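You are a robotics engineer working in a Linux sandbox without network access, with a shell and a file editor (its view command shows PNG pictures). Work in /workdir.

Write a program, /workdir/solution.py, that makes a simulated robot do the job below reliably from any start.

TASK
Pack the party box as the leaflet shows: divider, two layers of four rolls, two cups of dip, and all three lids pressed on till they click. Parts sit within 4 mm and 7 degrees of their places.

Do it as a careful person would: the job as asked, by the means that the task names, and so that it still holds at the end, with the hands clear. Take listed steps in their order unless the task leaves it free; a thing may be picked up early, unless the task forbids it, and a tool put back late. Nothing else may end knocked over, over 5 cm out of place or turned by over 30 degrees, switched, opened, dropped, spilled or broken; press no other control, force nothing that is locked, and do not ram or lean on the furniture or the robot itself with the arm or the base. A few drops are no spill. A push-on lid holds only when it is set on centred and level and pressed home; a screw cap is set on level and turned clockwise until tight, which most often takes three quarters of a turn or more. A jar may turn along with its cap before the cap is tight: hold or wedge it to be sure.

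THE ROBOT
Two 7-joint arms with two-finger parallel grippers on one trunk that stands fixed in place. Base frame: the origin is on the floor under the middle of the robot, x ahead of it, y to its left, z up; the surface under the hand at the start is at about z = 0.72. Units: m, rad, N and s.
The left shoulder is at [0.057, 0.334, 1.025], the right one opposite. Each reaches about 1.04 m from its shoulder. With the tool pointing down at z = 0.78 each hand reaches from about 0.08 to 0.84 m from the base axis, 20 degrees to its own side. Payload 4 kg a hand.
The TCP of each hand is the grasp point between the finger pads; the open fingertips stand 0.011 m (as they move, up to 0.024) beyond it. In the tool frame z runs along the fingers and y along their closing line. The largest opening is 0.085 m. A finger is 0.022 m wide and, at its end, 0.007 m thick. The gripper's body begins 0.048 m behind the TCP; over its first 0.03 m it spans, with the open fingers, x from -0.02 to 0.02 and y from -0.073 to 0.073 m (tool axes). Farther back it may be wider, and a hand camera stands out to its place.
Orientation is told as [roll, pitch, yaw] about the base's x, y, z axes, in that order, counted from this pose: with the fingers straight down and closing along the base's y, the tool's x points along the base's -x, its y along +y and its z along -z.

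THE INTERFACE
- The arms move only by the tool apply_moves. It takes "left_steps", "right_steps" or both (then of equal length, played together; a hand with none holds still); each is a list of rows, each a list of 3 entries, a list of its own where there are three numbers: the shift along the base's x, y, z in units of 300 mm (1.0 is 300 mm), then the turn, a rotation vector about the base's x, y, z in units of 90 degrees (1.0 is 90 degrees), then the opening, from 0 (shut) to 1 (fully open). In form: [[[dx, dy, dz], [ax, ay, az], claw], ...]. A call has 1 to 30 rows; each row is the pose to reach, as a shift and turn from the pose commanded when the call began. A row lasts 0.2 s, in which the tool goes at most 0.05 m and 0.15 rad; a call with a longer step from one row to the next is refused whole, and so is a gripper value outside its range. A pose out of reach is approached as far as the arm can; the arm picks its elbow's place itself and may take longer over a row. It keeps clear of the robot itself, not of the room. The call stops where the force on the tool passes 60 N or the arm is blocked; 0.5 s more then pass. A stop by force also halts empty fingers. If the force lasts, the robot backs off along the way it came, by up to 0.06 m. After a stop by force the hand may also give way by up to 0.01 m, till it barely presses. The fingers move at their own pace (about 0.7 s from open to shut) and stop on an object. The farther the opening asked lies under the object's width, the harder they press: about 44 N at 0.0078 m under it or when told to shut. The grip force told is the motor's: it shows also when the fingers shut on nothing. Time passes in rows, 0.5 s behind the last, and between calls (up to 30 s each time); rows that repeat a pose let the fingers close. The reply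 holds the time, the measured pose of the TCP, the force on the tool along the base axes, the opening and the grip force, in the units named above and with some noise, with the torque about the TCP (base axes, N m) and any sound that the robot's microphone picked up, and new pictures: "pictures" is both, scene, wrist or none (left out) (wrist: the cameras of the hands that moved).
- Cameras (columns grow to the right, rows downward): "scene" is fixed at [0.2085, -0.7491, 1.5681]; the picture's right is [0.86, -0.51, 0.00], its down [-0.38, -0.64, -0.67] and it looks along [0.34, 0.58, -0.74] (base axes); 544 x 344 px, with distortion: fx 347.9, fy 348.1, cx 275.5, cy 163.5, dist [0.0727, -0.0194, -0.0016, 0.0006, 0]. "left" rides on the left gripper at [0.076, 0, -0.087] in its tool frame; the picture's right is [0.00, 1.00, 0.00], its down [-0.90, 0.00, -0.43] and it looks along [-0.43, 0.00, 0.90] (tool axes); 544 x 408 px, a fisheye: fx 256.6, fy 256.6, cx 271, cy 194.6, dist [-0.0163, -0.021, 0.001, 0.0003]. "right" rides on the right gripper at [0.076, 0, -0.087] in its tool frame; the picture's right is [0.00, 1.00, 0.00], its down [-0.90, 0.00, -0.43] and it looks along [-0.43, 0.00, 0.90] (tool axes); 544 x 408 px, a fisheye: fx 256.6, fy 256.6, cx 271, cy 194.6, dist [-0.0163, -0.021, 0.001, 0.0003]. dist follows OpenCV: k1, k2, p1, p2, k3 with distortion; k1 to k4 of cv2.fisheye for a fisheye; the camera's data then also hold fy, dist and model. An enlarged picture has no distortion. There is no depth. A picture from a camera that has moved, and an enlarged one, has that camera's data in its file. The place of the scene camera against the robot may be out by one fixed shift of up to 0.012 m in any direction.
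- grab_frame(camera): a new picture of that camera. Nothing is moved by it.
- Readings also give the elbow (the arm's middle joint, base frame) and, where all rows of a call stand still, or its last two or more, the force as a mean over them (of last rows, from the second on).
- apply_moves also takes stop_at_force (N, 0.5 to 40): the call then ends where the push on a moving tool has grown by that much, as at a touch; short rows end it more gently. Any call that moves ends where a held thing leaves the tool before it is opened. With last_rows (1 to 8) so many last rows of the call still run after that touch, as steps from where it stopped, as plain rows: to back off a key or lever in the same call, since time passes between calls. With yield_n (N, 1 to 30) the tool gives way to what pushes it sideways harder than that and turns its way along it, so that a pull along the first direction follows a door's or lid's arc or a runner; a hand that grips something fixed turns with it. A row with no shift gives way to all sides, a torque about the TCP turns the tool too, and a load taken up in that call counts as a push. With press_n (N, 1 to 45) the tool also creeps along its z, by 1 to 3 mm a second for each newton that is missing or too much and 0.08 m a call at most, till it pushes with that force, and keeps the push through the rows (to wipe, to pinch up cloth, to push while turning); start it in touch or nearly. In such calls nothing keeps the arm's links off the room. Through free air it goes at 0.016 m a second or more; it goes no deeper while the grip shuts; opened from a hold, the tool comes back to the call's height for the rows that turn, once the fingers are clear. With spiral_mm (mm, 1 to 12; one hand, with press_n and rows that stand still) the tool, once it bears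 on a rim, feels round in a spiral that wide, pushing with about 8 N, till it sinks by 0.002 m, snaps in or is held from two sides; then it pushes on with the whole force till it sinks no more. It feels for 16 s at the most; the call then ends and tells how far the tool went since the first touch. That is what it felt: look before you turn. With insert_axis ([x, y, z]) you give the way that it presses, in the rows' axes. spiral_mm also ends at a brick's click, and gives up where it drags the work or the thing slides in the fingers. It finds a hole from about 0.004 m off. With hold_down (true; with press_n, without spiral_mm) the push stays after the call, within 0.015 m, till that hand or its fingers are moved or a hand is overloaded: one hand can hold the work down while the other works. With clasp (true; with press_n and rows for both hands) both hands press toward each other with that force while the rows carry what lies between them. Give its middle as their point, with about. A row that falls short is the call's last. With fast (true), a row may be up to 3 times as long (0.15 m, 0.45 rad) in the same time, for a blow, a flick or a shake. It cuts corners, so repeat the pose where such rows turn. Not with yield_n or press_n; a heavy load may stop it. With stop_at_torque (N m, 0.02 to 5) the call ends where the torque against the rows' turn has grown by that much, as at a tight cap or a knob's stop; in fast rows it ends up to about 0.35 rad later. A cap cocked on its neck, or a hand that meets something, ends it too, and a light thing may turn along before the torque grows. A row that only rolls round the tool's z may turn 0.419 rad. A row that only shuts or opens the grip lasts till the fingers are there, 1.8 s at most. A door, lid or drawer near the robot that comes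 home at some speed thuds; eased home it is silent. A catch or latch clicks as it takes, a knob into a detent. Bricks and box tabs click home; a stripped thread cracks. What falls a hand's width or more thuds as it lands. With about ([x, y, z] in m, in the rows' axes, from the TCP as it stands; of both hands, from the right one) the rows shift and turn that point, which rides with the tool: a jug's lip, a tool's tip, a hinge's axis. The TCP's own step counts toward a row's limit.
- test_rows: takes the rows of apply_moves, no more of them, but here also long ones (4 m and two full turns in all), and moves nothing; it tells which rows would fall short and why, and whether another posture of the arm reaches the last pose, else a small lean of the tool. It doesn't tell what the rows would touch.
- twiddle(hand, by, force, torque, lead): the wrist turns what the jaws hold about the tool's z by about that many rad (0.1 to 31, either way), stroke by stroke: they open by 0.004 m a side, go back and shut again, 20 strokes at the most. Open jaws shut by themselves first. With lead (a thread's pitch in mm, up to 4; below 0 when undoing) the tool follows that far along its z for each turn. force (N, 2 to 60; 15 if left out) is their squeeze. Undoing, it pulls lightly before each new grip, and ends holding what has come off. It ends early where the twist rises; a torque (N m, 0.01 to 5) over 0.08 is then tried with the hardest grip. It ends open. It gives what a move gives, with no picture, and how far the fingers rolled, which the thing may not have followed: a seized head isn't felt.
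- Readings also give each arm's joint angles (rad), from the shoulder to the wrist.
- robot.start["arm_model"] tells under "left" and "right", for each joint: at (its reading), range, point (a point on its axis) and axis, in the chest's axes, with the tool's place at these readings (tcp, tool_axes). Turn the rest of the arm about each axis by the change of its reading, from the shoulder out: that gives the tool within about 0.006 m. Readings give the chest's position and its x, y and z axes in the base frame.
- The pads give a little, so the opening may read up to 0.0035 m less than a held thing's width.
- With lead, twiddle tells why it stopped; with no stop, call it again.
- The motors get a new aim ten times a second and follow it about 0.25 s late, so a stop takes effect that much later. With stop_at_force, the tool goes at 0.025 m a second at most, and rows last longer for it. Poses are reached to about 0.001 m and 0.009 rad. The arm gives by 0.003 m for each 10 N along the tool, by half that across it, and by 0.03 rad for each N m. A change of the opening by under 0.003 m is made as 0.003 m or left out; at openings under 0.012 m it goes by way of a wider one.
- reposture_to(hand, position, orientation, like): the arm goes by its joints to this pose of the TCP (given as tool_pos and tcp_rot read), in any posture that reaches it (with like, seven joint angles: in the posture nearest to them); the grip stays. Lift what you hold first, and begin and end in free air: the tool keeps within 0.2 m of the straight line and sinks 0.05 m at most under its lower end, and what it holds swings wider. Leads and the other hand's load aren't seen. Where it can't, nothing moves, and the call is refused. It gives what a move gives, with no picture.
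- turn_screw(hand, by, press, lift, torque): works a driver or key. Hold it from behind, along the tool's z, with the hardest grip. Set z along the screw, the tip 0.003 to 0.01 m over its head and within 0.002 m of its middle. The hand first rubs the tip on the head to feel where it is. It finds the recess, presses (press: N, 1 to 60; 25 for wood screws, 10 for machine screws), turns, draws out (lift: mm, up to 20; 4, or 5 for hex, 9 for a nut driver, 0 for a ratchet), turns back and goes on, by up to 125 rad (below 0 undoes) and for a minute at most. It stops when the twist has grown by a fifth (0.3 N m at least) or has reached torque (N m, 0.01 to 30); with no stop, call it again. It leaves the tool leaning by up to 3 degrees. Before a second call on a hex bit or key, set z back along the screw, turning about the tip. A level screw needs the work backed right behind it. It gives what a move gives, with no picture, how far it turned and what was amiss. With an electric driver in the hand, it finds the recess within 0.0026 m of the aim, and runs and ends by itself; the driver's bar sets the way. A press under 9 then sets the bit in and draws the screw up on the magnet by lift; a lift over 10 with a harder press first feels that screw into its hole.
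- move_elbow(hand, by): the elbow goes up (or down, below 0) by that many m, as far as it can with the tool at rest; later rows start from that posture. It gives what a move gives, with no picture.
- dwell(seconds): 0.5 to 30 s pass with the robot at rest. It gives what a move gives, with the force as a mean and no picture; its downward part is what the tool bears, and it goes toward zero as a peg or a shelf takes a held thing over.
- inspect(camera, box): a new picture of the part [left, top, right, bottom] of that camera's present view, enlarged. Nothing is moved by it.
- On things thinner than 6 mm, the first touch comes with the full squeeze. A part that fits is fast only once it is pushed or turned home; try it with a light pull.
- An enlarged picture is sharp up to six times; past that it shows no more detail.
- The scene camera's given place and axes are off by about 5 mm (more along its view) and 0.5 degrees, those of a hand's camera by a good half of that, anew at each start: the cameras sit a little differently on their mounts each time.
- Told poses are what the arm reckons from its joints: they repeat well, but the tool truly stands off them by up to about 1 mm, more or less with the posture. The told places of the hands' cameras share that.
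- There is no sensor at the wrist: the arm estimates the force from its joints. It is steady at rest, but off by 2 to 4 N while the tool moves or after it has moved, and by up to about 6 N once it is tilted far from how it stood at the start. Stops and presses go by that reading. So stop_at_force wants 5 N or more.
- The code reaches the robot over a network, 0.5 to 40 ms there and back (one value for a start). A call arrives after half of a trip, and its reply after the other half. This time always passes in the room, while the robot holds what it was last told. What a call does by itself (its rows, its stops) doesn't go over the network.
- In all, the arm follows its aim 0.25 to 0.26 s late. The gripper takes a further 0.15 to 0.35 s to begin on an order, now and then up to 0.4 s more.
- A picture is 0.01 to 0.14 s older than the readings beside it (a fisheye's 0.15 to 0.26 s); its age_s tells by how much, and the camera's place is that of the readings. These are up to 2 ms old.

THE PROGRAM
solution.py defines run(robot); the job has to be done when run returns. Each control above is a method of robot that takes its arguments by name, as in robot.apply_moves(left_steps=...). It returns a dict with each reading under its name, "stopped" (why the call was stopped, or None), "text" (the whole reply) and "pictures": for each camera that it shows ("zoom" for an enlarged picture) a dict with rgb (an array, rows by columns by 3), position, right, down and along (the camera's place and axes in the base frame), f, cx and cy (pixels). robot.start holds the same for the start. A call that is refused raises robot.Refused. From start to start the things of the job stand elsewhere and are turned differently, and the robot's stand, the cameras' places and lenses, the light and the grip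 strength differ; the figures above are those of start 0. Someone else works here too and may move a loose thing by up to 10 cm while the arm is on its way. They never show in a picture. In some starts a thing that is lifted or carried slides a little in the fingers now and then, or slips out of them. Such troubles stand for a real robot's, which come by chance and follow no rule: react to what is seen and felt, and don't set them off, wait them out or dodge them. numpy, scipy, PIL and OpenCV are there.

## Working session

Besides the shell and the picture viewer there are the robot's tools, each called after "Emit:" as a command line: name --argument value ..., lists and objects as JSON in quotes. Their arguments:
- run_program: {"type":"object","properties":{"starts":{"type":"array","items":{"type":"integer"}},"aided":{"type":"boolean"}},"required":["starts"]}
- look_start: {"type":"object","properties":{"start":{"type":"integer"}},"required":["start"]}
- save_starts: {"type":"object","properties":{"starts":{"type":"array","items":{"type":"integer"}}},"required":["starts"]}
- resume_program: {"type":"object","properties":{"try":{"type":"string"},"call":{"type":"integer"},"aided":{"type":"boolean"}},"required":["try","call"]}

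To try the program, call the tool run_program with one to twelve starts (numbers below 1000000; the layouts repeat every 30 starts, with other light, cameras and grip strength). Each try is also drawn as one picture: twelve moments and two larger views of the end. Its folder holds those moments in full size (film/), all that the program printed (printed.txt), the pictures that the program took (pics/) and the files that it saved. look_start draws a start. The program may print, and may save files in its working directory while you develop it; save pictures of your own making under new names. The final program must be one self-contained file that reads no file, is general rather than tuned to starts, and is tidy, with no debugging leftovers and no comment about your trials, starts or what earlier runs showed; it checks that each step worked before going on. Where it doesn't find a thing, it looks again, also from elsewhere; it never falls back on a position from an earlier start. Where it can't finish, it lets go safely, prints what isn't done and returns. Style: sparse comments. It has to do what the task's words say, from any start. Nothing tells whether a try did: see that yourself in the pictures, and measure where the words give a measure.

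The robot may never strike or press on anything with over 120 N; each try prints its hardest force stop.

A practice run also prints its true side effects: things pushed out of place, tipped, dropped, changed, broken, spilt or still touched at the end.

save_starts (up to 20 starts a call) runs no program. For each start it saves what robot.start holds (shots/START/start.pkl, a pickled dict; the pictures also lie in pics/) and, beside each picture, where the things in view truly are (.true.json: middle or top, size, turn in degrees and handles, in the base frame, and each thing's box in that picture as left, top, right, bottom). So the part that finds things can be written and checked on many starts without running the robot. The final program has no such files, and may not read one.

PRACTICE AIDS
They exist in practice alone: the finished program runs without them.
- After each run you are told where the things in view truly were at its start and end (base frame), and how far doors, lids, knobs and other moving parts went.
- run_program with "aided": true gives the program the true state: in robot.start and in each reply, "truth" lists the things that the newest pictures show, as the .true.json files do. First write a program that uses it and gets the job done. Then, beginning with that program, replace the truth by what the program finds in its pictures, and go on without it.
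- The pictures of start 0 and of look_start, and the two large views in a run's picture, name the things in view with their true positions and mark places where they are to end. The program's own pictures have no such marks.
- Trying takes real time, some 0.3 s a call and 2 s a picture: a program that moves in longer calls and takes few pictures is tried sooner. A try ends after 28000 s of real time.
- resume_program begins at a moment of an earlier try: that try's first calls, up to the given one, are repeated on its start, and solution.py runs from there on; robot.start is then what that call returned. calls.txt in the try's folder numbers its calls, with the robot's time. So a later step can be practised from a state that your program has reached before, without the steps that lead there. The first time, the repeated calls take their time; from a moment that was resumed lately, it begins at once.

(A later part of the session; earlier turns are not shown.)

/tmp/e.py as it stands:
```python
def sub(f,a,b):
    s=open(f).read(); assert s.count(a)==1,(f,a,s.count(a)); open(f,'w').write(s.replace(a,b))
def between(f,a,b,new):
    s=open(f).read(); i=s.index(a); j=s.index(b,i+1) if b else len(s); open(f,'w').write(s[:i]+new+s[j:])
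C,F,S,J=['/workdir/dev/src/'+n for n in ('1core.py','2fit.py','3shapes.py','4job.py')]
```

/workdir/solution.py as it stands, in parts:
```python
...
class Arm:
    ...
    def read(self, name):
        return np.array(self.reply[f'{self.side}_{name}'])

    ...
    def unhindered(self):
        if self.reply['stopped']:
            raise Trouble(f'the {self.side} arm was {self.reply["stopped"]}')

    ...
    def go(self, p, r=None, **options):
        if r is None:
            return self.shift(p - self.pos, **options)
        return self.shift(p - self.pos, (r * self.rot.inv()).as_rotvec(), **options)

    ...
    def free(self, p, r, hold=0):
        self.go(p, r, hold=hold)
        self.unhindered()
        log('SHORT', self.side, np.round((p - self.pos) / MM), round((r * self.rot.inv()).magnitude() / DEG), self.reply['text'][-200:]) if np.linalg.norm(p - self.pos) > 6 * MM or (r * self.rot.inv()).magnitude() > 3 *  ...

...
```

```bash
cd /workdir; python - <<'P'
exec(open('/tmp/e.py').read())
sub(C,"""        self.go(p, r, hold=hold)
        self.unhindered()
""","""        if 'left the tool' in (self.go(p, r, hold=hold) or ''):
            self.go(p, r, hold=hold)
        self.unhindered()
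""")
P
cp -r dev/src dev/old/src_083; python dev/tidy.py /workdir/solution.py; wc -l solution.py; cp solution.py dev/old/solution_083.py; cat dev/src/2fit.py dev/src/3shapes.py; cat dev/meas.py
```

```text
unused view in tinted 550
unused pose in tinted 550
unused eye in outline 560
unused eye in outline 617
unused eye in outline 705
unused eye in outline 717
once __call__
1542 lines; longest 120 ; over 120: 0
1542 solution.py


# An outline has a row for each edge point: place, outward and lengthwise direction, and kind.
# The kind is the width of a bright line, or one of these:
FADES, EITHER = 0.0, -1.0

def line(a, b, outward, width=0.0, step=3 * MM):
    a, b = np.array(a, float), np.array(b, float)
    t = np.linspace(0, 1, max(int(np.linalg.norm(b - a) / step) + 2, 5))[:, None]
    return np.c_[a + t * (b - a), np.tile(np.r_[outward, unit(b - a), width], (len(t), 1))]


def rectangle(length, breadth, z, width=0.0, corner=8 * MM):
    a, b = length / 2, breadth / 2
    sides = [line((corner - a, s * b, z), (a - corner, s * b, z), s * Y, width) for s in (-1, 1)]
    return np.vstack(sides + [line((s * a, corner - b, z), (s * a, b - corner, z), s * X, width) for s in (-1, 1)])


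def circle(radius, z, width=0.0, count=72):
    out = np.array([heading(a) for a in np.arange(count) * 2 * np.pi / count])
    return np.c_[radius * out + z * Z, out, np.cross(Z, out), np.full(count, width)]


def bound(rings, eye, pick):
    """The outermost or innermost of several (radius, height) rings, as seen from the eye."""
    circles = np.array([circle(radius, z) for radius, z in rings])
    spans = [(radius * eye[2] - z * (circles[0, :, 3:6] @ eye)) / (eye[2] - z) for radius, z in rings]
    return circles[pick(spans, axis=0), np.arange(circles.shape[1])]


def block(size, eye, step=3 * MM):
    """The silhouette of a block, as seen from the eye."""
    half = np.array(size) / 2
    centre, edges = -half[2] * Z, []
    for i, along in enumerate(np.eye(3)):
        for signs in ((1, 1), (1, -1), (-1, 1), (-1, -1)):
            corner = np.insert(signs, i, 0)
            if (corner * (eye - centre) > half).sum() == 1:
                middle, run = centre + corner * half, along * max(half[i] - 2 * MM, 0.2 * MM)
                outward = unit(np.cross(along, middle - eye))
                outward *= np.sign(outward @ (middle - centre))
                edges.append(line(middle - run, middle + run, outward, step=min(step, np.linalg.norm(run) / 7)))
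    return np.vstack(edges)


def trace(view, image, points, outward, along, widths, reach):
    """How far out each edge is found from where it is expected, and how strong it is."""
    pixel = view.pixel(points)
    d, reach = pixel / 3, max(reach, 1.2 * pixel)
    margin = max(widths.max(), 0) / 2 + 4 * pixel
    offsets = np.arange(-int((reach + margin) / d), int((reach + margin) / d) + 1) * d
    spread = np.linspace(-1.2 * MM, 1.2 * MM, 5)
    grid = (points[:, None, None] + outward[:, None, None] * offsets[:, None, None]
            + along[:, None, None] * spread[:, None])
    slope = gaussian_filter1d(view.sample(image, grid).mean(2), 2.0, axis=1, order=1) * 3
    near = slope[:, np.abs(offsets) <= reach]
    slope[(widths == EITHER) & (near.max(1) > -near.min(1))] *= -1
    n, k = np.arange(len(points))[:, None], np.arange(len(offsets))
    half = np.where(widths > 0, np.maximum(np.round(widths / 2 / d), 3), 0).astype(int)[:, None]
    falls = np.maximum(-slope[n, np.clip(k + half, 0, k[-1])], 0)
    rises = np.maximum(slope[n, np.clip(k - half, 0, k[-1])], 0)
    strength = np.where(half > 0, np.sqrt(rises * falls), falls) * (np.abs(offsets) <= reach)
    best = strength.argmax(1)[:, None]

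    def peak(curve, near):
        window = np.clip(near + np.arange(-2, 3), 1, k[-1] - 1)
        i = np.take_along_axis(window, curve[n, window].argmax(1)[:, None], 1)
        a, b, c = curve[n, i - 1], curve[n, i], curve[n, i + 1]
        return (offsets[i] + d * np.clip((a - c) / np.minimum(2 * (a - 2 * b + c), -1e-9), -1, 1))[:, 0]

    outer = peak(-slope, best + half)
    return np.where(widths > 0, (outer + peak(slope, best - half)) / 2, outer), strength[n, best][:, 0]


def fit(views, shape, pose, free='xya', reaches=(4, 2, 1.2, 0.8), mount=None):
    """Moves an outline onto the edges in the views; a given camera mount is refined in place with it.

    `free` names what may change, in the thing's own axes: x, y, z, a (yaw), r (roll), p (pitch).
    The pose tells what share of the edges is shown, and as its score what share of those was met.
    """
    first, index = pose, [i for i, name in enumerate('xyzrpa') if name in free]
    images = [shape.tone(view.rgb) for view in views]

    def posed(x):
        change = np.zeros(6)
        change[index] = x[:len(index)]
        shift, turn = turned(pose.yaw).apply(change.reshape(2, 3))
        if mount is not None:
            mount[:] = x[len(index):]
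            for view in views:
                view.mount(mount)
        return Pose(pose.at + shift, pose.yaw + turn[2], pose.lean + level(turn, 0))

    for reach in reaches:
        found, expected, total = [], 0, 0
        for view, image in zip(views, images):
            edges = shape.outline(pose.local(view.eye))
            total += len(edges)
            edges = edges[view.sees(pose(edges[:, :3]))]
            expected += len(edges)
            if len(edges) < 8:
                continue
            points, outward, along = pose(edges[:, :3]), pose.rot.apply(edges[:, 3:6]), pose.rot.apply(edges[:, 6:9])
            offset, strength = trace(view, image, points, outward, along, edges[:, 9], reach * MM)
            points = points + outward * offset[:, None]
            uv = view.project(points)
            normal = (view.project(points + along * MM) - uv)[:, ::-1] * (1, -1)
            normal /= ((view.project(points + outward * MM) - uv) * normal).sum(1, keepdims=True) + 1e-9
            normal /= shape.slack + shape.blur * view.pixel(points) / MM
            keep = strength > shape.contrast
            found.append((view, edges[keep, :3], uv[keep], normal[keep]))
        if sum(len(f[1]) for f in found) < 12:
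            return pose.moved(0)

        def misses(x):
            trial = posed(x)
            gaps = [((view.project(trial(p)) - uv) * normal).sum(1) for view, p, uv, normal in found]
            return np.concatenate(gaps + [0.08 * (x - start) / MM])

        start = np.r_[np.zeros(len(index)), mount if mount is not None else []]
        result = least_squares(misses, start, loss='cauchy', f_scale=max(0.5, reach / 3), x_scale=MM, max_nfev=25)
        pose = posed(result.x)
    pose.misses = result.fun[:-len(start)]
    pose.score, pose.shown = (np.abs(pose.misses) < shape.near).sum() / expected, expected / total
    if shape.stand_in and pose.score < 0.8:
        return max(pose, fit(views, shape.stand_in, first, free, reaches), key=lambda pose: pose.score)
    return pose


def search(view, shape, centre, radius, count):
    """Likely places of a shape that lies level near `centre`, by matching edge directions on a map of the view."""
    step = 1.5 * MM
    n = cv2.getOptimalDFTSize(int(2 * (radius + shape.size) / step))
    ticks = (np.arange(n) - n // 2) * step
    edges = shape.outline(10 * Z)
    plane = edges[:, 2].max()
    edges = edges[edges[:, 2] > plane - 2 * MM]
    grid = centre + np.stack([*np.meshgrid(ticks, ticks, indexing='ij'), np.full((n, n), plane)], -1)
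    image = view.sample(shape.tone(view.rgb), grid).astype(np.float32)
    gx, gy = np.gradient(cv2.GaussianBlur(image, None, 0.7))
    field = (gx + 1j * gy) ** 2 / (gx ** 2 + gy ** 2 + shape.faint ** 2) * view.sees(grid)
    spectrum = fft2((gaussian_filter(field.real, 1.0) + 1j * gaussian_filter(field.imag, 1.0)).astype(np.complex64))
    yaws = np.arange(0, np.pi, 2.5 * DEG) if 'a' in shape.free else [0.0]
    maps = []
    for yaw in yaws:
        place, outward = ((edges[:, i] + 1j * edges[:, i + 1]) * np.exp(1j * yaw) for i in (0, 3))
        kernel = np.zeros((n, n), np.complex64)
        np.add.at(kernel, tuple(np.round(a / step).astype(int) for a in (place.real, place.imag)), outward ** 2)
        maps.append(ifft2(spectrum * np.conj(fft2(kernel))).real / len(edges))
    match, which = np.max(maps, 0), np.argmax(maps, 0)
    match[np.linalg.norm(grid - centre, axis=-1) > radius] = 0
    peaks = np.argwhere((match == maximum_filter(match, 9)) & (match > 0.12))
    peaks = sorted(map(tuple, peaks), key=lambda at: -match[at])[:count]
    return [Pose(grid[at] - plane * Z, yaws[which[at]]) for at in peaks]


def detect(view, shape, centre, radius, count=10, guesses=()):
    """All such things near `centre`, the best fit first. Large ones also show their height."""
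    free = shape.free + 'z' * (shape.size > 0.08)
    guesses = [*guesses, *search(view, shape, centre, radius, count)]
    found = [fit([view], shape, guess, free, (4, 2, 1.2)) for guess in guesses]
    kept = []
    for pose in sorted(found, key=lambda pose: -pose.merit):
        alone = all(apart(pose.at, other.at) > shape.spacing for other in kept)
        if alone and abs(pose.at[2] - centre[2]) < 15 * MM and shape.is_at(view, pose):
            kept.append(pose)
    return kept


def confirmed(view, shape, pose):
    """Whether the thing is there. A middling fit may be a partial match, so it has to be the best one around."""
    if not shape.is_at(view, pose):
        return False
    rivals = [pose] if pose.score > 0.9 else detect(view, shape, pose.at, 0.11, 6, [pose])
    return any(apart(other.at, pose.at) < 4 * MM for other in rivals)


# From higher up, the edges of a small thing blur into one.
AFAR = 0.27


def paleness(rgb):
    return rgb[..., 1:].mean(-1)


def log_paleness(rgb):
    return 100 * np.log(paleness(rgb) + 20)


def yellowness(rgb):
    return rgb[..., 1] - rgb[..., 2]


def yellow_share(rgb):
    return 200 * yellowness(rgb) / (rgb[..., 1] + rgb[..., 2] + 20)


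def solid(x, y, depth):
    return [(np.array([-x, -y, -depth]) * MM, np.array([x, y, 0]) * MM)]


class Shape:
    """A kind of thing. Its origin is the middle of its top, and the fingers close along its y."""
    tone = staticmethod(paleness)
    contrast, faint, sure = 2.0, 4.0, 0.6
    slack, blur, near, spacing = 0.25, 0.4, 1.0, 45 * MM
    free, loose, stand_in, holds = 'xya', 'xyzarp', None, (0,)

    @classmethod
    def is_at(cls, view, pose):
        return pose.score > cls.sure and pose.shown > 0.3 and cls.tinted(view, pose)

    @staticmethod
    def tinted(view, pose):
        return True


class Box(Shape):
    """Its x points to the rolls' end."""
    name, height, size = 'box', 58 * MM, 0.125
    near, spacing, slot, ribs = 1.6, 0.11, -35 * MM, -14 * MM

    @staticmethod
    def outline(eye):
        return rectangle(203.2 * MM, 123.2 * MM, 0, 2 * MM)

    @classmethod
    def ribbed(cls, view, pose):
        """How much the ribs of the divider's slot stand out where this pose would have them."""
        points = pose([(cls.slot + u * MM, s * v * MM, cls.ribs) for s in (-1, 1) for v in (55.5, 57, 58.5)
                       for u in (-7, -3, 0, 3, 7)])
        tones = view.sample(paleness(view.rgb), points).reshape(-1, 5)
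        lines = np.minimum(tones[:, 1] - tones[:, 0], tones[:, 3] - tones[:, 4])
        return np.clip(lines, -15, 15) @ view.sees(points).reshape(-1, 5).all(1)


class Yellow(Shape):
    tone = staticmethod(yellowness)

    @staticmethod
    def tinted(view, pose):
        red, green, blue = view.colour(pose(line(-25 * MM * X, 25 * MM * X, Y)[:, :3] - MM * Z))
        return min(red, green) > 1.35 * blue


class Divider(Yellow):
    name, height, size, bulk = 'divider', 54 * MM, 0.065, solid(59, 2, 54)
    contrast, faint, blur, sure, loose = 2.5, 6.0, 1.0, 0.75, 'xyr'
    depth, width, openings = 20 * MM, 3 * MM, (30, 10, 0)

    @staticmethod
    def outline(eye):
        return block((118 * MM, 3 * MM, 54 * MM), eye)


class HeldDivider(Divider):
    """The fingers shade it and hide all but one end; they also set its yaw."""
    tone = staticmethod(yellow_share)

    @staticmethod
    def outline(eye):
        edges = block((118 * MM, 3 * MM, 54 * MM), eye, 1.5 * MM)
        return edges[edges[:, 0] < -20 * MM]


class LyingDivider(Divider):
    height, bulk, loose = 3 * MM, solid(59, 27, 3), 'xyzarp'
    depth, width, openings, holds = 5 * MM, 52 * MM, (63, 57, 49), (46, -46, 36, -36, 27, -27)

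    @staticmethod
    def outline(eye):
        return block((118 * MM, 54 * MM, 3 * MM), eye)


class Liner(Shape):
    name, height, size, bulk = 'liner', 26 * MM, 0.09, solid(57, 63.5, 26)
    contrast, spacing = 0.8, 0.11
    depth, width, openings = 16 * MM, 3 * MM, (25, 10, 0)

    @staticmethod
    def outline(eye):
        walls = [((-54, y, 1), (54, y, 1), Y) for y in (-62, 0, 62)]
        ribs = [((-42, y, -13), (42, y, -13), Y) for y in (-31, 31)]
        bars = [((x, s * 6, -13), (x, s * 54, -13), X) for x in (-47.5, 47.5) for s in (-1, 1)]
        return np.vstack([line(np.array(a) * MM, np.array(b) * MM, out, 3 * MM) for a, b, out in walls + ribs + bars])


class Roll(Yellow):
    """Its origin is its middle. The jaws close to less than a millimetre under its width, or they would crush it."""
    name, height, size, bulk = 'roll', 10 * MM, 0.05, solid(42, 11, 10)
    radius, straight, axis = 9 * MM, 32.8 * MM, 1.2 * MM * Z
    contrast, faint, sure, loose = 1.5, 5.0, 0.8, 'xya'
    slack, blur, spacing = 1.0, 0.6, 18 * MM
    depth, width, openings = 8.8 * MM, 20 * MM, (34, 26, 20.2)

    @classmethod
    def outline(cls, eye):
        eye = eye - cls.axis
        toward, edges = unit(eye * (0, 1, 1)), []
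        near, across = min(cls.radius / np.hypot(eye[1], eye[2]), 1), np.cross(X, toward)
        for s in (-1, 1):
            out = near * toward + s * np.sqrt(1 - near ** 2) * across
            edges.append(line(out * cls.radius - 30 * MM * X, out * cls.radius + 30 * MM * X, out, step=4 * MM))
            ray = unit(eye - s * cls.straight * X)
            end = unit(s * X - s * ray[0] * ray)
            for angle in np.linspace(-45, 45, 10) * DEG:
                out = end * np.cos(angle) + across * np.sin(angle)
                edges.append(np.r_[s * cls.straight * X + out * cls.radius, out, np.cross(ray, out), FADES][None])
        return np.vstack(edges) + np.r_[cls.axis, np.zeros(7)]


class Cup(Shape):
    name, height, size, bulk, radius = 'cup', 36 * MM, 0.03, solid(23, 23, 36), 25.75 * MM
    blur, free, loose = 0.9, 'xy', 'xyz'
    depth, width, openings = 12 * MM, 49.5 * MM, (64, 54, 46)

    @classmethod
    def outline(cls, eye):
        if eye[2] > AFAR:
            return circle(25.2 * MM, -MM, 2 * MM)
        rim = bound([(cls.radius, 0), (cls.radius, -3.8 * MM)], eye, np.argmax)
        dip = bound([(24.55 * MM, 0), (23.9 * MM, -7.3 * MM)], eye, np.argmin)
        dip[:, 3:6] *= -1
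        return np.vstack([rim, dip])

    @staticmethod
    def tinted(view, pose):
        return view.colour(pose(circle(14 * MM, -7 * MM)[:, :3]))[0] > 0.42


class HeldCup(Cup):
    """A cup gives a little in the grip."""

    @classmethod
    def outline(cls, eye):
        edges = Cup.outline(eye)
        edges[:, 1] *= 0.98
        return edges


class CupLid(Shape):
    name, height, size, bulk, radius = 'cup lid', 9 * MM, 0.03, solid(26, 26, 9), 28.2 * MM
    contrast, slack, free, loose = 0.7, 0.6, 'xy', 'xyzrp'
    depth, width, openings = 7.8 * MM, 56 * MM, (64, 59, 53.5)

    @classmethod
    def outline(cls, eye):
        if eye[2] > AFAR:
            return bound([(cls.radius, 0), (cls.radius, -cls.height)], eye, np.argmax)
        skirt = circle(cls.radius, -cls.height, EITHER)
        shown = ((eye - skirt[:, :3]) * skirt[:, 3:6]).sum(1) > 0
        return np.vstack([circle(cls.radius, 0, EITHER), skirt[shown]])

    @staticmethod
    def tinted(view, pose):
        return np.ptp(view.colour(pose(circle(12 * MM, 0)[:, :3]))) < 0.12


class FineLid(CupLid):
    """For measuring it in the hand and on its cup."""
    slack = 0.25


class GlaringLid(Shape):
    """The box lid's silhouette, which shows even where glare washes out the bright line of its skirt."""
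    tone = staticmethod(log_paleness)

    @staticmethod
    def outline(eye):
        return rectangle(213.4 * MM, 133.4 * MM, -15.5 * MM, FADES, 12 * MM)


class BoxLid(Shape):
    """Its top is that of its blue handle."""
    name, height, size, bulk, home = 'box lid', 25 * MM, 0.125, solid(28, 7, 16), 17.5 * MM
    contrast, slack, spacing = 1.2, 0.5, 0.11
    loose, stand_in = 'xyza', GlaringLid
    depth, width, openings = 14 * MM, 14 * MM, (36, 18, 0)

    @staticmethod
    def outline(eye):
        return rectangle(211 * MM, 131 * MM, -23.3 * MM, 2.4 * MM, 12 * MM)

    @staticmethod
    def tinted(view, pose):
        red, _, blue = view.colour(pose(line(-20 * MM * X, 20 * MM * X, Y)[:, :3]))
        return blue > 1.6 * red


class ShutBox(GlaringLid):
    @staticmethod
    def outline(eye):
        return GlaringLid.outline(eye) + np.r_[(BoxLid.home + MM) * Z, np.zeros(7)]


IN_HAND = {Divider: HeldDivider, Cup: HeldCup, CupLid: FineLid}
FALLEN = {Divider: (Divider, LyingDivider), Liner: (Liner,)}
# lines: start | box x y yaw | kind x y z yaw ; ...
import sys,numpy as np
P={'d':[(-35,0)],'l':[(35,0)],'r':[(u,0) for u in (-11.5,19.5,50.5,81.5)],'c':[(-68.5,-29),(-68.5,29)],'k':[(-68.5,-29),(-68.5,29)],'b':[(0,0)]}
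for line in sys.stdin:
    if not line.strip(): continue
    s,b,rest=line.split('|'); bx,by,ba=map(float,b.split()); a=np.radians(ba+180); R=np.array([[np.cos(a),np.sin(a)],[-np.sin(a),np.cos(a)]])
    out={}
    for it in rest.split(';'):
        k,*n=it.split(); x,y,z,yaw=map(float,n); uv=R@[x-bx,y-by]
        e=min(np.hypot(*(uv-p)) for p in P[k]); t=abs((yaw-ba+45)%90-45) if k in 'dlrb' else 0
        o=out.setdefault(k,[0,0,0]); o[0]=max(o[0],e); o[1]=max(o[1],t); o[2]+=1
    print(s,' '.join(f'{k}x{o[2]} {o[0]:.1f}mm/{o[1]:.0f}' for k,o in out.items()))
```

Emit:
run_program --starts '[260,261,262,263,264,265,266,267,268,269,270,271]'

```text
start 260: the program ran to its end; ended at 740 s after 586 calls; force stops 0; side effects: none; picture: runs/083_start260/film.png
truly, at the start (base frame, m): party box middle [0.535, -0.23, 0.751], turned -90.0 degrees; divider middle [0.444, -0.623, 0.751], turned -94.0 degrees; fluted liner middle [0.619, -0.442, 0.737], turned -94.0 degrees; fried party roll middle [0.617, 0.175, 0.734], turned 0.0 degrees; fried party roll middle [0.617, 0.12, 0.734], turned 0.0 degrees; fried party roll middle [0.617, 0.065, 0.734], turned 0.0 degrees; fried party roll middle [0.617, 0.01, 0.734], turned 0.0 degrees; fluted liner middle [0.609, -0.591, 0.737], turned -94.0 degrees; fried party roll middle [0.51, 0.175, 0.734], turned 0.0 degrees; fried party roll middle [0.51, 0.12, 0.734], turned 0.0 degrees; fried party roll middle [0.51, 0.065, 0.734], turned 0.0 degrees; fried party roll middle [0.51, 0.01, 0.734], turned 0.0 degrees; dip cup middle [0.418, 0.169, 0.742], turned -90.0 degrees; dip cup middle [0.418, 0.096, 0.742], turned -90.0 degrees; cup lid middle [0.418, 0.023, 0.728], turned -90.0 degrees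; cup lid middle [0.418, -0.05, 0.728], turned -90.0 degrees
truly, at the end (base frame, m): party box middle [0.538, -0.23, 0.751], turned -90.0 degrees; divider middle [0.539, -0.265, 0.751], turned -90.0 degrees; fluted liner middle [0.537, -0.197, 0.763], turned -90.0 degrees; fried party roll middle [0.539, -0.241, 0.762], turned 0.0 degrees; fried party roll middle [0.538, -0.149, 0.762], turned 1.0 degrees; fluted liner middle [0.538, -0.196, 0.737], turned -90.0 degrees; fried party roll middle [0.537, -0.181, 0.762], turned 1.0 degrees; fried party roll middle [0.539, -0.211, 0.762], turned 0.0 degrees; dip cup middle [0.51, -0.296, 0.742], turned -135.0 degrees; dip cup middle [0.567, -0.297, 0.742], turned -76.0 degrees; cup lid middle [0.567, -0.297, 0.758], turned -45.0 degrees; cup lid middle [0.51, -0.296, 0.758], turned -31.0 degrees; party box lid middle [0.538, -0.23, 0.789], turned -90.0 degrees
The cup has to be taken anew.
The box is packed and all three lids clicked.

start 261: the program ran to its end; ended at 708 s after 554 calls; force stops 0; side effects: none; picture: runs/083_start261/film.png
truly, at the start (base frame, m): party box middle [0.457, -0.192, 0.751], turned -90.0 degrees; divider middle [0.405, -0.587, 0.751], turned -90.0 degrees; fluted liner middle [0.568, -0.395, 0.737], turned -90.0 degrees; fried party roll middle [0.56, 0.231, 0.734], turned 0.0 degrees; fried party roll middle [0.56, 0.176, 0.734], turned 0.0 degrees; fried party roll middle [0.56, 0.121, 0.734], turned 0.0 degrees; fried party roll middle [0.559, 0.066, 0.734], turned 0.0 degrees; fluted liner middle [0.568, -0.545, 0.737], turned -90.0 degrees; fried party roll middle [0.453, 0.232, 0.734], turned 0.0 degrees; fried party roll middle [0.453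, 0.177, 0.734], turned 0.0 degrees; fried party roll middle [0.453, 0.122, 0.734], turned 0.0 degrees; fried party roll middle [0.452, 0.067, 0.734], turned 0.0 degrees; dip cup middle [0.361, 0.227, 0.742], turned -90.0 degrees; dip cup middle [0.361, 0.154, 0.742], turned -90.0 degrees; cup lid middle [0.36, 0.081, 0.728], turned -90.0 degrees; cup lid middle [0.36, 0.008, 0.728], turned -90.0 degrees
truly, at the end (base frame, m): party box middle [0.46, -0.191, 0.751], turned -90.0 degrees; divider middle [0.46, -0.226, 0.751], turned -90.0 degrees; fluted liner middle [0.46, -0.156, 0.763], turned -90.0 degrees; fried party roll middle [0.46, -0.203, 0.762], turned 0.0 degrees; fried party roll middle [0.461, -0.11, 0.762], turned 0.0 degrees; fluted liner middle [0.459, -0.156, 0.737], turned -90.0 degrees; fried party roll middle [0.46, -0.142, 0.762], turned 0.0 degrees; fried party roll middle [0.461, -0.172, 0.762], turned 0.0 degrees; dip cup middle [0.431, -0.259, 0.742], turned -136.0 degrees; dip cup middle [0.49, -0.259, 0.742], turned -136.0 degrees; cup lid middle [0.431, -0.259, 0.758], turned -46.0 degrees; cup lid middle [0.49, -0.259, 0.758], turned -34.0 degrees; party box lid middle [0.46, -0.191, 0.789], turned -90.0 degrees
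The box is packed and all three lids clicked.

start 262: the program ran to its end; ended at 785 s after 623 calls; force stops 0; side effects: none; picture: runs/083_start262/film.png
truly, at the start (base frame, m): party box middle [0.559, -0.242, 0.751], turned -97.0 degrees; divider middle [0.505, -0.637, 0.751], turned -90.0 degrees; fluted liner middle [0.668, -0.445, 0.737], turned -90.0 degrees; fried party roll middle [0.657, 0.175, 0.734], turned 1.0 degrees; fried party roll middle [0.658, 0.12, 0.734], turned 1.0 degrees; fried party roll middle [0.66, 0.065, 0.734], turned 1.0 degrees; fried party roll middle [0.661, 0.01, 0.734], turned 1.0 degrees; fluted liner middle [0.668, -0.595, 0.737], turned -90.0 degrees; fried party roll middle [0.55, 0.172, 0.734], turned 1.0 degrees; fried party roll middle [0.551, 0.117, 0.734], turned 1.0 degrees; fried party roll middle [0.553, 0.062, 0.734], turned 1.0 degrees; fried party roll middle [0.554, 0.007, 0.734], turned 1.0 degrees; dip cup middle [0.458, 0.164, 0.742], turned -89.0 degrees; dip cup middle [0.46, 0.091, 0.742], turned -89.0 degrees; cup lid middle [0.462, 0.018, 0.728], turned -89.0 degrees; cup lid middle [0.463, -0.055, 0.728], turned -89.0 degrees
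truly, at the end (base frame, m): party box middle [0.562, -0.242, 0.751], turned -97.0 degrees; divider middle [0.558, -0.277, 0.751], turned -96.0 degrees; fluted liner middle [0.565, -0.208, 0.763], turned -96.0 degrees; fried party roll middle [0.56, -0.256, 0.762], turned -6.0 degrees; fried party roll middle [0.571, -0.162, 0.762], turned -6.0 degrees; fried party roll middle [0.568, -0.193, 0.762], turned -6.0 degrees; fluted liner middle [0.565, -0.207, 0.737], turned -96.0 degrees; fried party roll middle [0.563, -0.224, 0.762], turned -6.0 degrees; dip cup middle [0.525, -0.306, 0.742], turned -139.0 degrees; dip cup middle [0.583, -0.314, 0.742], turned -135.0 degrees; cup lid middle [0.583, -0.314, 0.758], turned -50.0 degrees; cup lid middle [0.525, -0.306, 0.758], turned -37.0 degrees; party box lid middle [0.562, -0.242, 0.789], turned -97.0 degrees
The box is packed and all three lids clicked.

start 263: the program ran to its end; ended at 799 s after 621 calls; force stops 0; side effects: none; picture: runs/083_start263/film.png
truly, at the start (base frame, m): party box middle [0.517, -0.243, 0.751], turned -88.0 degrees; divider middle [0.455, -0.637, 0.751], turned -90.0 degrees; fluted liner middle [0.618, -0.445, 0.737], turned -90.0 degrees; fried party roll middle [0.617, 0.175, 0.734], turned 0.0 degrees; fried party roll middle [0.617, 0.12, 0.734], turned 0.0 degrees; fried party roll middle [0.617, 0.065, 0.734], turned 0.0 degrees; fried party roll middle [0.617, 0.01, 0.734], turned 0.0 degrees; fluted liner middle [0.618, -0.595, 0.737], turned -90.0 degrees; fried party roll middle [0.51, 0.175, 0.734], turned 0.0 degrees; fried party roll middle [0.51, 0.12, 0.734], turned 0.0 degrees; fried party roll middle [0.51, 0.065, 0.734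], turned 0.0 degrees; fried party roll middle [0.51, 0.01, 0.734], turned 0.0 degrees; dip cup middle [0.418, 0.169, 0.742], turned -90.0 degrees; dip cup middle [0.418, 0.096, 0.742], turned -90.0 degrees; cup lid middle [0.418, 0.023, 0.728], turned -90.0 degrees; cup lid middle [0.418, -0.05, 0.728], turned -90.0 degrees
truly, at the end (base frame, m): party box middle [0.518, -0.243, 0.751], turned -88.0 degrees; divider middle [0.519, -0.278, 0.751], turned -88.0 degrees; fluted liner middle [0.517, -0.207, 0.737], turned -88.0 degrees; fried party roll middle [0.52, -0.254, 0.762], turned 2.0 degrees; fried party roll middle [0.516, -0.163, 0.762], turned 1.0 degrees; fluted liner middle [0.518, -0.209, 0.763], turned -89.0 degrees; fried party roll middle [0.517, -0.193, 0.762], turned 2.0 degrees; fried party roll middle [0.518, -0.224, 0.762], turned 2.0 degrees; dip cup middle [0.49, -0.312, 0.742], turned -122.0 degrees; dip cup middle [0.55, -0.311, 0.742], turned -53.0 degrees; cup lid middle [0.55, -0.311, 0.758], turned -42.0 degrees; cup lid middle [0.49, -0.312, 0.758], turned -22.0 degrees; party box lid middle [0.518, -0.243, 0.789], turned -88.0 degrees
The box is packed and all three lids clicked.

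start 264: the program ran to its end; ended at 804 s after 623 calls; force stops 0; side effects: none; picture: runs/083_start264/film.png
truly, at the start (base frame, m): party box middle [0.43, -0.15, 0.751], turned -90.0 degrees; divider middle [0.355, -0.537, 0.751], turned -90.0 degrees; fluted liner middle [0.518, -0.345, 0.737], turned -90.0 degrees; fried party roll middle [0.517, 0.275, 0.734], turned 0.0 degrees; fried party roll middle [0.517, 0.22, 0.734], turned 0.0 degrees; fried party roll middle [0.517, 0.165, 0.734], turned 0.0 degrees; fried party roll middle [0.517, 0.11, 0.734], turned 0.0 degrees; fluted liner middle [0.518, -0.495, 0.737], turned -90.0 degrees; fried party roll middle [0.41, 0.275, 0.734], turned 0.0 degrees; fried party roll middle [0.41, 0.22, 0.734], turned 0.0 degrees; fried party roll middle [0.41, 0.165, 0.734], turned 0.0 degrees; fried party roll middle [0.41, 0.11, 0.734], turned 0.0 degrees; dip cup middle [0.318, 0.269, 0.742], turned -90.0 degrees; dip cup middle [0.318, 0.196, 0.742], turned -90.0 degrees; cup lid middle [0.318, 0.123, 0.728], turned -90.0 degrees; cup lid middle [0.318, 0.05, 0.728], turned -90.0 degrees
truly, at the end (base frame, m): party box middle [0.433, -0.149, 0.751], turned -90.0 degrees; divider middle [0.433, -0.184, 0.751], turned -90.0 degrees; fluted liner middle [0.433, -0.115, 0.763], turned -90.0 degrees; fried party roll middle [0.433, -0.162, 0.762], turned 0.0 degrees; fried party roll middle [0.432, -0.067, 0.762], turned 0.0 degrees; fluted liner middle [0.433, -0.114, 0.737], turned -90.0 degrees; fried party roll middle [0.434, -0.101, 0.762], turned 0.0 degrees; fried party roll middle [0.435, -0.13, 0.762], turned 0.0 degrees; dip cup middle [0.404, -0.217, 0.742], turned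 -79.0 degrees; dip cup middle [0.462, -0.216, 0.742], turned -140.0 degrees; cup lid middle [0.462, -0.216, 0.758], turned -44.0 degrees; cup lid middle [0.404, -0.217, 0.758], turned -135.0 degrees; party box lid middle [0.433, -0.149, 0.789], turned -90.0 degrees
The liner slipped from the hand.
The box is packed and all three lids clicked.

start 265: the program ran to its end; ended at 651 s after 485 calls; force stops 0; side effects: none; picture: runs/083_start265/film.png
truly, at the start (base frame, m): party box middle [0.518, -0.088, 0.751], turned -81.0 degrees; divider middle [0.455, -0.487, 0.751], turned -90.0 degrees; fluted liner middle [0.618, -0.295, 0.737], turned -90.0 degrees; fried party roll middle [0.617, 0.325, 0.734], turned 0.0 degrees; fried party roll middle [0.617, 0.27, 0.734], turned 0.0 degrees; fried party roll middle [0.617, 0.215, 0.734], turned 0.0 degrees; fried party roll middle [0.617, 0.16, 0.734], turned 0.0 degrees; fluted liner middle [0.618, -0.445, 0.737], turned -90.0 degrees; fried party roll middle [0.51, 0.325, 0.734], turned 0.0 degrees; fried party roll middle [0.51, 0.27, 0.734], turned 0.0 degrees; fried party roll middle [0.51, 0.215, 0.734], turned 0.0 degrees; fried party roll middle [0.51, 0.16, 0.734], turned 0.0 degrees; dip cup middle [0.418, 0.319, 0.742], turned -90.0 degrees; dip cup middle [0.418, 0.246, 0.742], turned -90.0 degrees; cup lid middle [0.418, 0.173, 0.728], turned -90.0 degrees; cup lid middle [0.418, 0.1, 0.728], turned -90.0 degrees
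truly, at the end (base frame, m): party box middle [0.52, -0.087, 0.751], turned -81.0 degrees; divider middle [0.526, -0.121, 0.751], turned -81.0 degrees; fluted liner middle [0.515, -0.053, 0.737], turned -81.0 degrees; fried party roll middle [0.521, -0.099, 0.762], turned 9.0 degrees; fried party roll middle [0.512, -0.037, 0.762], turned 9.0 degrees; fluted liner middle [0.516, -0.051, 0.763], turned -81.0 degrees; fried party roll middle [0.508, -0.005, 0.762], turned 8.0 degrees; fried party roll middle [0.517, -0.066, 0.762], turned 8.0 degrees; dip cup middle [0.418, 0.319, 0.742], turned -90.0 degrees; dip cup middle [0.418, 0.246, 0.742], turned -90.0 degrees; cup lid middle [0.418, 0.173, 0.728], turned -90.0 degrees; cup lid middle [0.418, 0.1, 0.728], turned -90.0 degrees; party box lid middle [0.455, -0.337, 0.737], turned -90.0 degrees
Stopped: the rolls do not stay in their places. Not done: evening out layer 2, cup 1, cup 2, cup lid 1, cup lid 2, box lid

start 266: the program ran to its end; ended at 753 s after 603 calls; force stops 0; side effects: none; picture: runs/083_start266/film.png
truly, at the start (base frame, m): party box middle [0.535, -0.28, 0.751], turned -90.0 degrees; divider middle [0.455, -0.687, 0.751], turned -90.0 degrees; fluted liner middle [0.618, -0.495, 0.737], turned -90.0 degrees; fried party roll middle [0.617, 0.125, 0.734], turned 0.0 degrees; fried party roll middle [0.617, 0.07, 0.734], turned 0.0 degrees; fried party roll middle [0.617, 0.015, 0.734], turned 0.0 degrees; fried party roll middle [0.617, -0.04, 0.734], turned 0.0 degrees; fluted liner middle [0.618, -0.645, 0.737], turned -90.0 degrees; fried party roll middle [0.51, 0.125, 0.734], turned 0.0 degrees; fried party roll middle [0.51, 0.07, 0.734],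 turned 0.0 degrees; fried party roll middle [0.51, 0.015, 0.734], turned 0.0 degrees; fried party roll middle [0.51, -0.04, 0.734], turned 0.0 degrees; dip cup middle [0.418, 0.119, 0.742], turned -90.0 degrees; dip cup middle [0.418, 0.046, 0.742], turned -90.0 degrees; cup lid middle [0.418, -0.027, 0.728], turned -90.0 degrees; cup lid middle [0.418, -0.1, 0.728], turned -90.0 degrees
truly, at the end (base frame, m): party box middle [0.538, -0.279, 0.751], turned -90.0 degrees; divider middle [0.538, -0.314, 0.751], turned -90.0 degrees; fluted liner middle [0.535, -0.246, 0.737], turned -90.0 degrees; fried party roll middle [0.54, -0.291, 0.762], turned 0.0 degrees; fried party roll middle [0.539, -0.231, 0.762], turned 0.0 degrees; fried party roll middle [0.537, -0.292, 0.736], turned 0.0 degrees; fried party roll middle [0.537, -0.229, 0.736], turned 0.0 degrees; fluted liner middle [0.538, -0.245, 0.763], turned -89.0 degrees; fried party roll middle [0.538, -0.199, 0.762], turned 0.0 degrees; fried party roll middle [0.536, -0.261, 0.762], turned -1.0 degrees; fried party roll middle [0.537, -0.201, 0.736], turned 0.0 degrees; fried party roll middle [0.537, -0.26, 0.736], turned 0.0 degrees; dip cup middle [0.568, -0.347, 0.742], turned -90.0 degrees; dip cup middle [0.509, -0.347, 0.742], turned -56.0 degrees; cup lid middle [0.509, -0.347, 0.758], turned -45.0 degrees; cup lid middle [0.568, -0.347, 0.758], turned -45.0 degrees
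The cup has to be taken anew.
The box is packed and all three lids clicked.

start 267: the program ran to its end; ended at 732 s after 567 calls; force stops 0; side effects: none; picture: runs/083_start267/film.png
truly, at the start (base frame, m): party box middle [0.43, -0.089, 0.751], turned -90.0 degrees; divider middle [0.355, -0.487, 0.751], turned -90.0 degrees; fluted liner middle [0.518, -0.295, 0.737], turned -90.0 degrees; fried party roll middle [0.503, 0.32, 0.734], turned 2.0 degrees; fried party roll middle [0.505, 0.265, 0.734], turned 2.0 degrees; fried party roll middle [0.506, 0.21, 0.734], turned 2.0 degrees; fried party roll middle [0.508, 0.155, 0.734], turned 2.0 degrees; fluted liner middle [0.518, -0.445, 0.737], turned -90.0 degrees; fried party roll middle [0.396, 0.317, 0.734], turned 2.0 degrees; fried party roll middle [0.398, 0.262, 0.734], turned 2.0 degrees; fried party roll middle [0.399, 0.207, 0.734], turned 2.0 degrees; fried party roll middle [0.401, 0.152, 0.734], turned 2.0 degrees; dip cup middle [0.304, 0.308, 0.742], turned -88.0 degrees; dip cup middle [0.306, 0.235, 0.742], turned -88.0 degrees; cup lid middle [0.309, 0.162, 0.728], turned -88.0 degrees; cup lid middle [0.311, 0.089, 0.728], turned -88.0 degrees
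truly, at the end (base frame, m): party box middle [0.432, -0.086, 0.751], turned -90.0 degrees; divider middle [0.431, -0.121, 0.751], turned -90.0 degrees; fluted liner middle [0.431, -0.051, 0.763], turned -90.0 degrees; fried party roll middle [0.432, -0.006, 0.762], turned 0.0 degrees; fried party roll middle [0.433, -0.067, 0.762], turned 0.0 degrees; fluted liner middle [0.432, -0.052, 0.737], turned -90.0 degrees; fried party roll middle [0.432, -0.036, 0.762], turned -1.0 degrees; fried party roll middle [0.432, -0.097, 0.762], turned 0.0 degrees; dip cup middle [0.403, -0.154, 0.742], turned -88.0 degrees; dip cup middle [0.461, -0.154, 0.742], turned -132.0 degrees; cup lid middle [0.461, -0.154, 0.758], turned -133.0 degrees; cup lid middle [0.403, -0.154, 0.758], turned -43.0 degrees; party box lid middle [0.432, -0.086, 0.789], turned -90.0 degrees
The box is packed and all three lids clicked.

start 268: the program ran to its end; ended at 720 s after 574 calls; force stops 0; side effects: none; picture: runs/083_start268/film.png
truly, at the start (base frame, m): party box middle [0.535, -0.18, 0.751], turned -90.0 degrees; divider middle [0.461, -0.575, 0.751], turned -88.0 degrees; fluted liner middle [0.617, -0.377, 0.737], turned -88.0 degrees; fried party roll middle [0.614, 0.235, 0.734], turned 1.0 degrees; fried party roll middle [0.615, 0.18, 0.734], turned 1.0 degrees; fried party roll middle [0.615, 0.125, 0.734], turned 1.0 degrees; fried party roll middle [0.616, 0.07, 0.734], turned 1.0 degrees; fluted liner middle [0.622, -0.527, 0.737], turned -88.0 degrees; fried party roll middle [0.507, 0.234, 0.734], turned 1.0 degrees; fried party roll middle [0.508, 0.179, 0.734], turned 1.0 degrees; fried party roll middle [0.508, 0.124, 0.734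], turned 1.0 degrees; fried party roll middle [0.509, 0.069, 0.734], turned 1.0 degrees; dip cup middle [0.415, 0.226, 0.742], turned -89.0 degrees; dip cup middle [0.416, 0.153, 0.742], turned -89.0 degrees; cup lid middle [0.417, 0.08, 0.728], turned -89.0 degrees; cup lid middle [0.418, 0.007, 0.728], turned -89.0 degrees
truly, at the end (base frame, m): party box middle [0.537, -0.18, 0.751], turned -90.0 degrees; divider middle [0.537, -0.215, 0.751], turned -90.0 degrees; fluted liner middle [0.539, -0.146, 0.763], turned -90.0 degrees; fried party roll middle [0.539, -0.193, 0.762], turned 0.0 degrees; fried party roll middle [0.537, -0.13, 0.762], turned 0.0 degrees; fried party roll middle [0.539, -0.162, 0.762], turned 0.0 degrees; fried party roll middle [0.537, -0.101, 0.762], turned 0.0 degrees; dip cup middle [0.509, -0.247, 0.742], turned -89.0 degrees; dip cup middle [0.567, -0.247, 0.742], turned -55.0 degrees; cup lid middle [0.567, -0.247, 0.758], turned -44.0 degrees; cup lid middle [0.509, -0.247, 0.758], turned -44.0 degrees; party box lid middle [0.537, -0.18, 0.789], turned -90.0 degrees
The box is packed and all three lids clicked.

start 269: the program ran to its end; ended at 739 s after 585 calls; force stops 0; side effects: none; picture: runs/083_start269/film.png
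truly, at the start (base frame, m): party box middle [0.384, -0.278, 0.751], turned -93.0 degrees; divider middle [0.305, -0.687, 0.751], turned -90.0 degrees; fluted liner middle [0.468, -0.495, 0.737], turned -90.0 degrees; fried party roll middle [0.467, 0.125, 0.734], turned 0.0 degrees; fried party roll middle [0.467, 0.07, 0.734], turned 0.0 degrees; fried party roll middle [0.467, 0.015, 0.734], turned 0.0 degrees; fried party roll middle [0.467, -0.04, 0.734], turned 0.0 degrees; fluted liner middle [0.468, -0.645, 0.737], turned -90.0 degrees; fried party roll middle [0.36, 0.125, 0.734], turned 0.0 degrees; fried party roll middle [0.36, 0.07, 0.734], turned 0.0 degrees; fried party roll middle [0.36, 0.015, 0.734], turned 0.0 degrees; fried party roll middle [0.36, -0.04, 0.734], turned 0.0 degrees; dip cup middle [0.268, 0.119, 0.742], turned -90.0 degrees; dip cup middle [0.268, 0.046, 0.742], turned -90.0 degrees; cup lid middle [0.268, -0.027, 0.728], turned -90.0 degrees; cup lid middle [0.268, -0.1, 0.728], turned -90.0 degrees
truly, at the end (base frame, m): party box middle [0.385, -0.278, 0.751], turned -93.0 degrees; divider middle [0.383, -0.313, 0.751], turned -93.0 degrees; fluted liner middle [0.386, -0.244, 0.763], turned -93.0 degrees; fried party roll middle [0.384, -0.288, 0.762], turned -3.0 degrees; fried party roll middle [0.387, -0.229, 0.762], turned -4.0 degrees; fried party roll middle [0.385, -0.289, 0.736], turned -3.0 degrees; fried party roll middle [0.387, -0.228, 0.736], turned -2.0 degrees; fluted liner middle [0.388, -0.243, 0.737], turned -93.0 degrees; fried party roll middle [0.39, -0.2, 0.762], turned -3.0 degrees; fried party roll middle [0.384, -0.258, 0.762], turned -2.0 degrees; fried party roll middle [0.388, -0.196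, 0.736], turned -3.0 degrees; fried party roll middle [0.388, -0.259, 0.736], turned -2.0 degrees; dip cup middle [0.353, -0.345, 0.742], turned -83.0 degrees; dip cup middle [0.412, -0.348, 0.742], turned -58.0 degrees; cup lid middle [0.412, -0.348, 0.758], turned -61.0 degrees; cup lid middle [0.353, -0.345, 0.758], turned -48.0 degrees
The box is packed and all three lids clicked.

start 270: the program ran to its end; ended at 837 s after 659 calls; force stops 0; side effects: none; picture: runs/083_start270/film.png
truly, at the start (base frame, m): party box middle [0.577, -0.144, 0.751], turned -84.0 degrees; divider middle [0.505, -0.537, 0.751], turned -90.0 degrees; fluted liner middle [0.668, -0.345, 0.737], turned -90.0 degrees; fried party roll middle [0.667, 0.275, 0.734], turned 0.0 degrees; fried party roll middle [0.667, 0.22, 0.734], turned 0.0 degrees; fried party roll middle [0.667, 0.165, 0.734], turned 0.0 degrees; fried party roll middle [0.667, 0.11, 0.734], turned 0.0 degrees; fluted liner middle [0.668, -0.495, 0.737], turned -90.0 degrees; fried party roll middle [0.56, 0.275, 0.734], turned 0.0 degrees; fried party roll middle [0.56, 0.22, 0.734], turned 0.0 degrees; fried party roll middle [0.56, 0.165, 0.734], turned 0.0 degrees; fried party roll middle [0.56, 0.11, 0.734], turned 0.0 degrees; dip cup middle [0.468, 0.269, 0.742], turned -90.0 degrees; dip cup middle [0.468, 0.196, 0.742], turned -90.0 degrees; cup lid middle [0.468, 0.123, 0.728], turned -90.0 degrees; cup lid middle [0.468, 0.05, 0.728], turned -90.0 degrees
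truly, at the end (base frame, m): party box middle [0.58, -0.143, 0.751], turned -83.0 degrees; divider middle [0.585, -0.178, 0.751], turned -83.0 degrees; fluted liner middle [0.576, -0.108, 0.737], turned -83.0 degrees; fried party roll middle [0.583, -0.156, 0.762], turned 7.0 degrees; fried party roll middle [0.574, -0.095, 0.762], turned 7.0 degrees; fluted liner middle [0.577, -0.109, 0.763], turned -83.0 degrees; fried party roll middle [0.571, -0.061, 0.762], turned 7.0 degrees; fried party roll middle [0.579, -0.126, 0.762], turned 7.0 degrees; dip cup middle [0.56, -0.215, 0.742], turned -75.0 degrees; dip cup middle [0.619, -0.208, 0.742], turned -73.0 degrees; cup lid middle [0.56, -0.215, 0.758], turned -83.0 degrees; cup lid middle [0.619, -0.208, 0.758], turned -25.0 degrees; party box lid middle [0.58, -0.143, 0.789], turned -83.0 degrees
The cup has to be taken anew.
The box is packed and all three lids clicked.

start 271: the program ran to its end; ended at 798 s after 629 calls; force stops 0; side effects: none; picture: runs/083_start271/film.png
truly, at the start (base frame, m): party box middle [0.435, -0.28, 0.751], turned -90.0 degrees; divider middle [0.357, -0.677, 0.751], turned -90.0 degrees; fluted liner middle [0.521, -0.486, 0.737], turned -90.0 degrees; fried party roll middle [0.518, 0.125, 0.734], turned -2.0 degrees; fried party roll middle [0.516, 0.07, 0.734], turned -2.0 degrees; fried party roll middle [0.515, 0.015, 0.734], turned -2.0 degrees; fried party roll middle [0.513, -0.04, 0.734], turned -2.0 degrees; fluted liner middle [0.52, -0.636, 0.737], turned -90.0 degrees; fried party roll middle [0.411, 0.128, 0.734], turned -2.0 degrees; fried party roll middle [0.409, 0.073, 0.734], turned -2.0 degrees; fried party roll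 middle [0.408, 0.018, 0.734], turned -2.0 degrees; fried party roll middle [0.406, -0.037, 0.734], turned -2.0 degrees; dip cup middle [0.319, 0.125, 0.742], turned -92.0 degrees; dip cup middle [0.317, 0.052, 0.742], turned -92.0 degrees; cup lid middle [0.314, -0.021, 0.728], turned -92.0 degrees; cup lid middle [0.312, -0.094, 0.728], turned -92.0 degrees
truly, at the end (base frame, m): party box middle [0.438, -0.28, 0.751], turned -90.0 degrees; divider middle [0.438, -0.315, 0.751], turned -90.0 degrees; fluted liner middle [0.437, -0.246, 0.763], turned -90.0 degrees; fried party roll middle [0.436, -0.292, 0.762], turned 2.0 degrees; fried party roll middle [0.437, -0.231, 0.762], turned 0.0 degrees; fried party roll middle [0.439, -0.291, 0.736], turned 0.0 degrees; fried party roll middle [0.438, -0.23, 0.736], turned 0.0 degrees; fluted liner middle [0.44, -0.247, 0.737], turned -90.0 degrees; fried party roll middle [0.437, -0.198, 0.762], turned 0.0 degrees; fried party roll middle [0.436, -0.261, 0.762], turned 0.0 degrees; fried party roll middle [0.438, -0.198, 0.736], turned 0.0 degrees; fried party roll middle [0.439, -0.261, 0.736], turned 0.0 degrees; dip cup middle [0.467, -0.348, 0.742], turned -93.0 degrees; dip cup middle [0.409, -0.349, 0.742], turned -48.0 degrees; cup lid middle [0.467, -0.348, 0.758], turned -47.0 degrees; cup lid middle [0.409, -0.349, 0.758], turned -35.0 degrees
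The box is packed and all three lids clicked.
```

```bash
cd /workdir; cmp solution.py dev/old/solution_083.py && echo same; ls runs/083_start265; ls runs/083_start265/pics | tail -45; tail -5 runs/083_start265/calls.txt; cat dev/off.py | head -80
```

```text
same
calls.txt
film
film.png
pics
printed.txt
solution.py
421_left.png
427_left.json
427_left.png
431_left.json
431_left.png
437_left.json
437_left.png
440_left.json
440_left.png
446_left.json
446_left.png
449_left.json
449_left.png
456_left.json
456_left.png
459_left.json
459_left.png
465_left.json
465_left.png
468_left.json
468_left.png
474_left.json
474_left.png
478_left.json
478_left.png
484_left.json
484_left.png
487_left.json
487_left.png
493_left.json
493_left.png
496_left.json
496_left.png
503_left.json
503_left.png
506_left.json
506_left.png
513_left.json
513_left.png
516_left.json
516_left.png
522_left.json
522_left.png
525_left.json
525_left.png
481 642.7 s apply_moves
482 644.0 s apply_moves
483 644.9 s apply_moves
484 646.0 s apply_moves
485 650.7 s apply_moves
import pickle,glob,types,os,sys,time
src=''.join(open(f).read() for f in sorted(glob.glob('/workdir/dev/src/[1-4]*.py')))
exec(compile(src,'src','exec'),globals())
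np.set_printoptions(suppress=True, linewidth=200)
Pose.__repr__ = lambda p: f'[{p.at[0]*1e3:.2f} {p.at[1]*1e3:.2f} {p.at[2]*1e3:.2f} a{p.yaw/DEG:.2f}' + (f' l{p.lean[0]/DEG:.1f},{p.lean[1]/DEG:.1f}' if p.tilt else '') + f' s{p.score:.2f}]'
def log(*a): pass
def path(run,n): return glob.glob(f'/workdir/runs/{run:03d}_*/{n:03d}[lr]*.pkl')[0]
def load(f,n=None,mount=None):
    if n is not None: f=path(f,n)
    d=pickle.load(open(f,'rb'))
    if 'tcp' in d: d.update(pos=d['tcp'],rot=(Rot.from_quat(d['tool'])*DOWN.inv()).as_quat(),width=d['opening'],load=None)
    else: d['picture']['rgb']=cv2.imread(f[:-4]+'.png')[:,:,::-1]
    L=d['load']; held=L and Pose.of(L[1],Rot.from_quat(L[2]))
    a=types.SimpleNamespace(pos=d['pos'],rot=Rot.from_quat(d['rot']),width=d['width'],mount=d['mount'] if mount is None else mount,load=L and globals()[L[0]],carried=lambda:held)
    v=View(d['picture'],a); v.truth=d['truth']; v.name=os.path.basename(f)[:-4]; v.held=held; v.used=a.mount; return v
def things(v, name): return [t for t in v.truth if name in t['name']]
def draw(v,shape,pose,sc=1,im=None):
    if im is None: im=cv2.resize(v.picture['rgb'][:,:,::-1],None,fx=sc,fy=sc,interpolation=cv2.INTER_CUBIC)
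    e=shape.outline(pose.local(v.eye)); p=pose(e[:,:3]); ok=v.sees(p)
    for (a,b),k in zip((v.project(p)+0.5)*sc-0.5,ok):
        if abs(a)+abs(b)<1e4: cv2.circle(im,(int(a*8),int(b*8)),7,(0,255,0) if k else (255,0,255),-1,cv2.LINE_AA,3)
    return im
def sheet(ims,cols=3,out='/workdir/pics/m.png',sc=1):
    ims=[cv2.resize(i,None,fx=sc,fy=sc,interpolation=cv2.INTER_AREA) for i in ims]
    H=max(i.shape[0] for i in ims);W=max(i.shape[1] for i in ims)
    ims=[np.pad(i,((0,H-i.shape[0]),(0,W-i.shape[1]),(0,0))) for i in ims]
    while len(ims)%cols: ims.append(ims[0]*0)
    cv2.imwrite(out,np.vstack([np.hstack(ims[i:i+cols]) for i in range(0,len(ims),cols)]))
```

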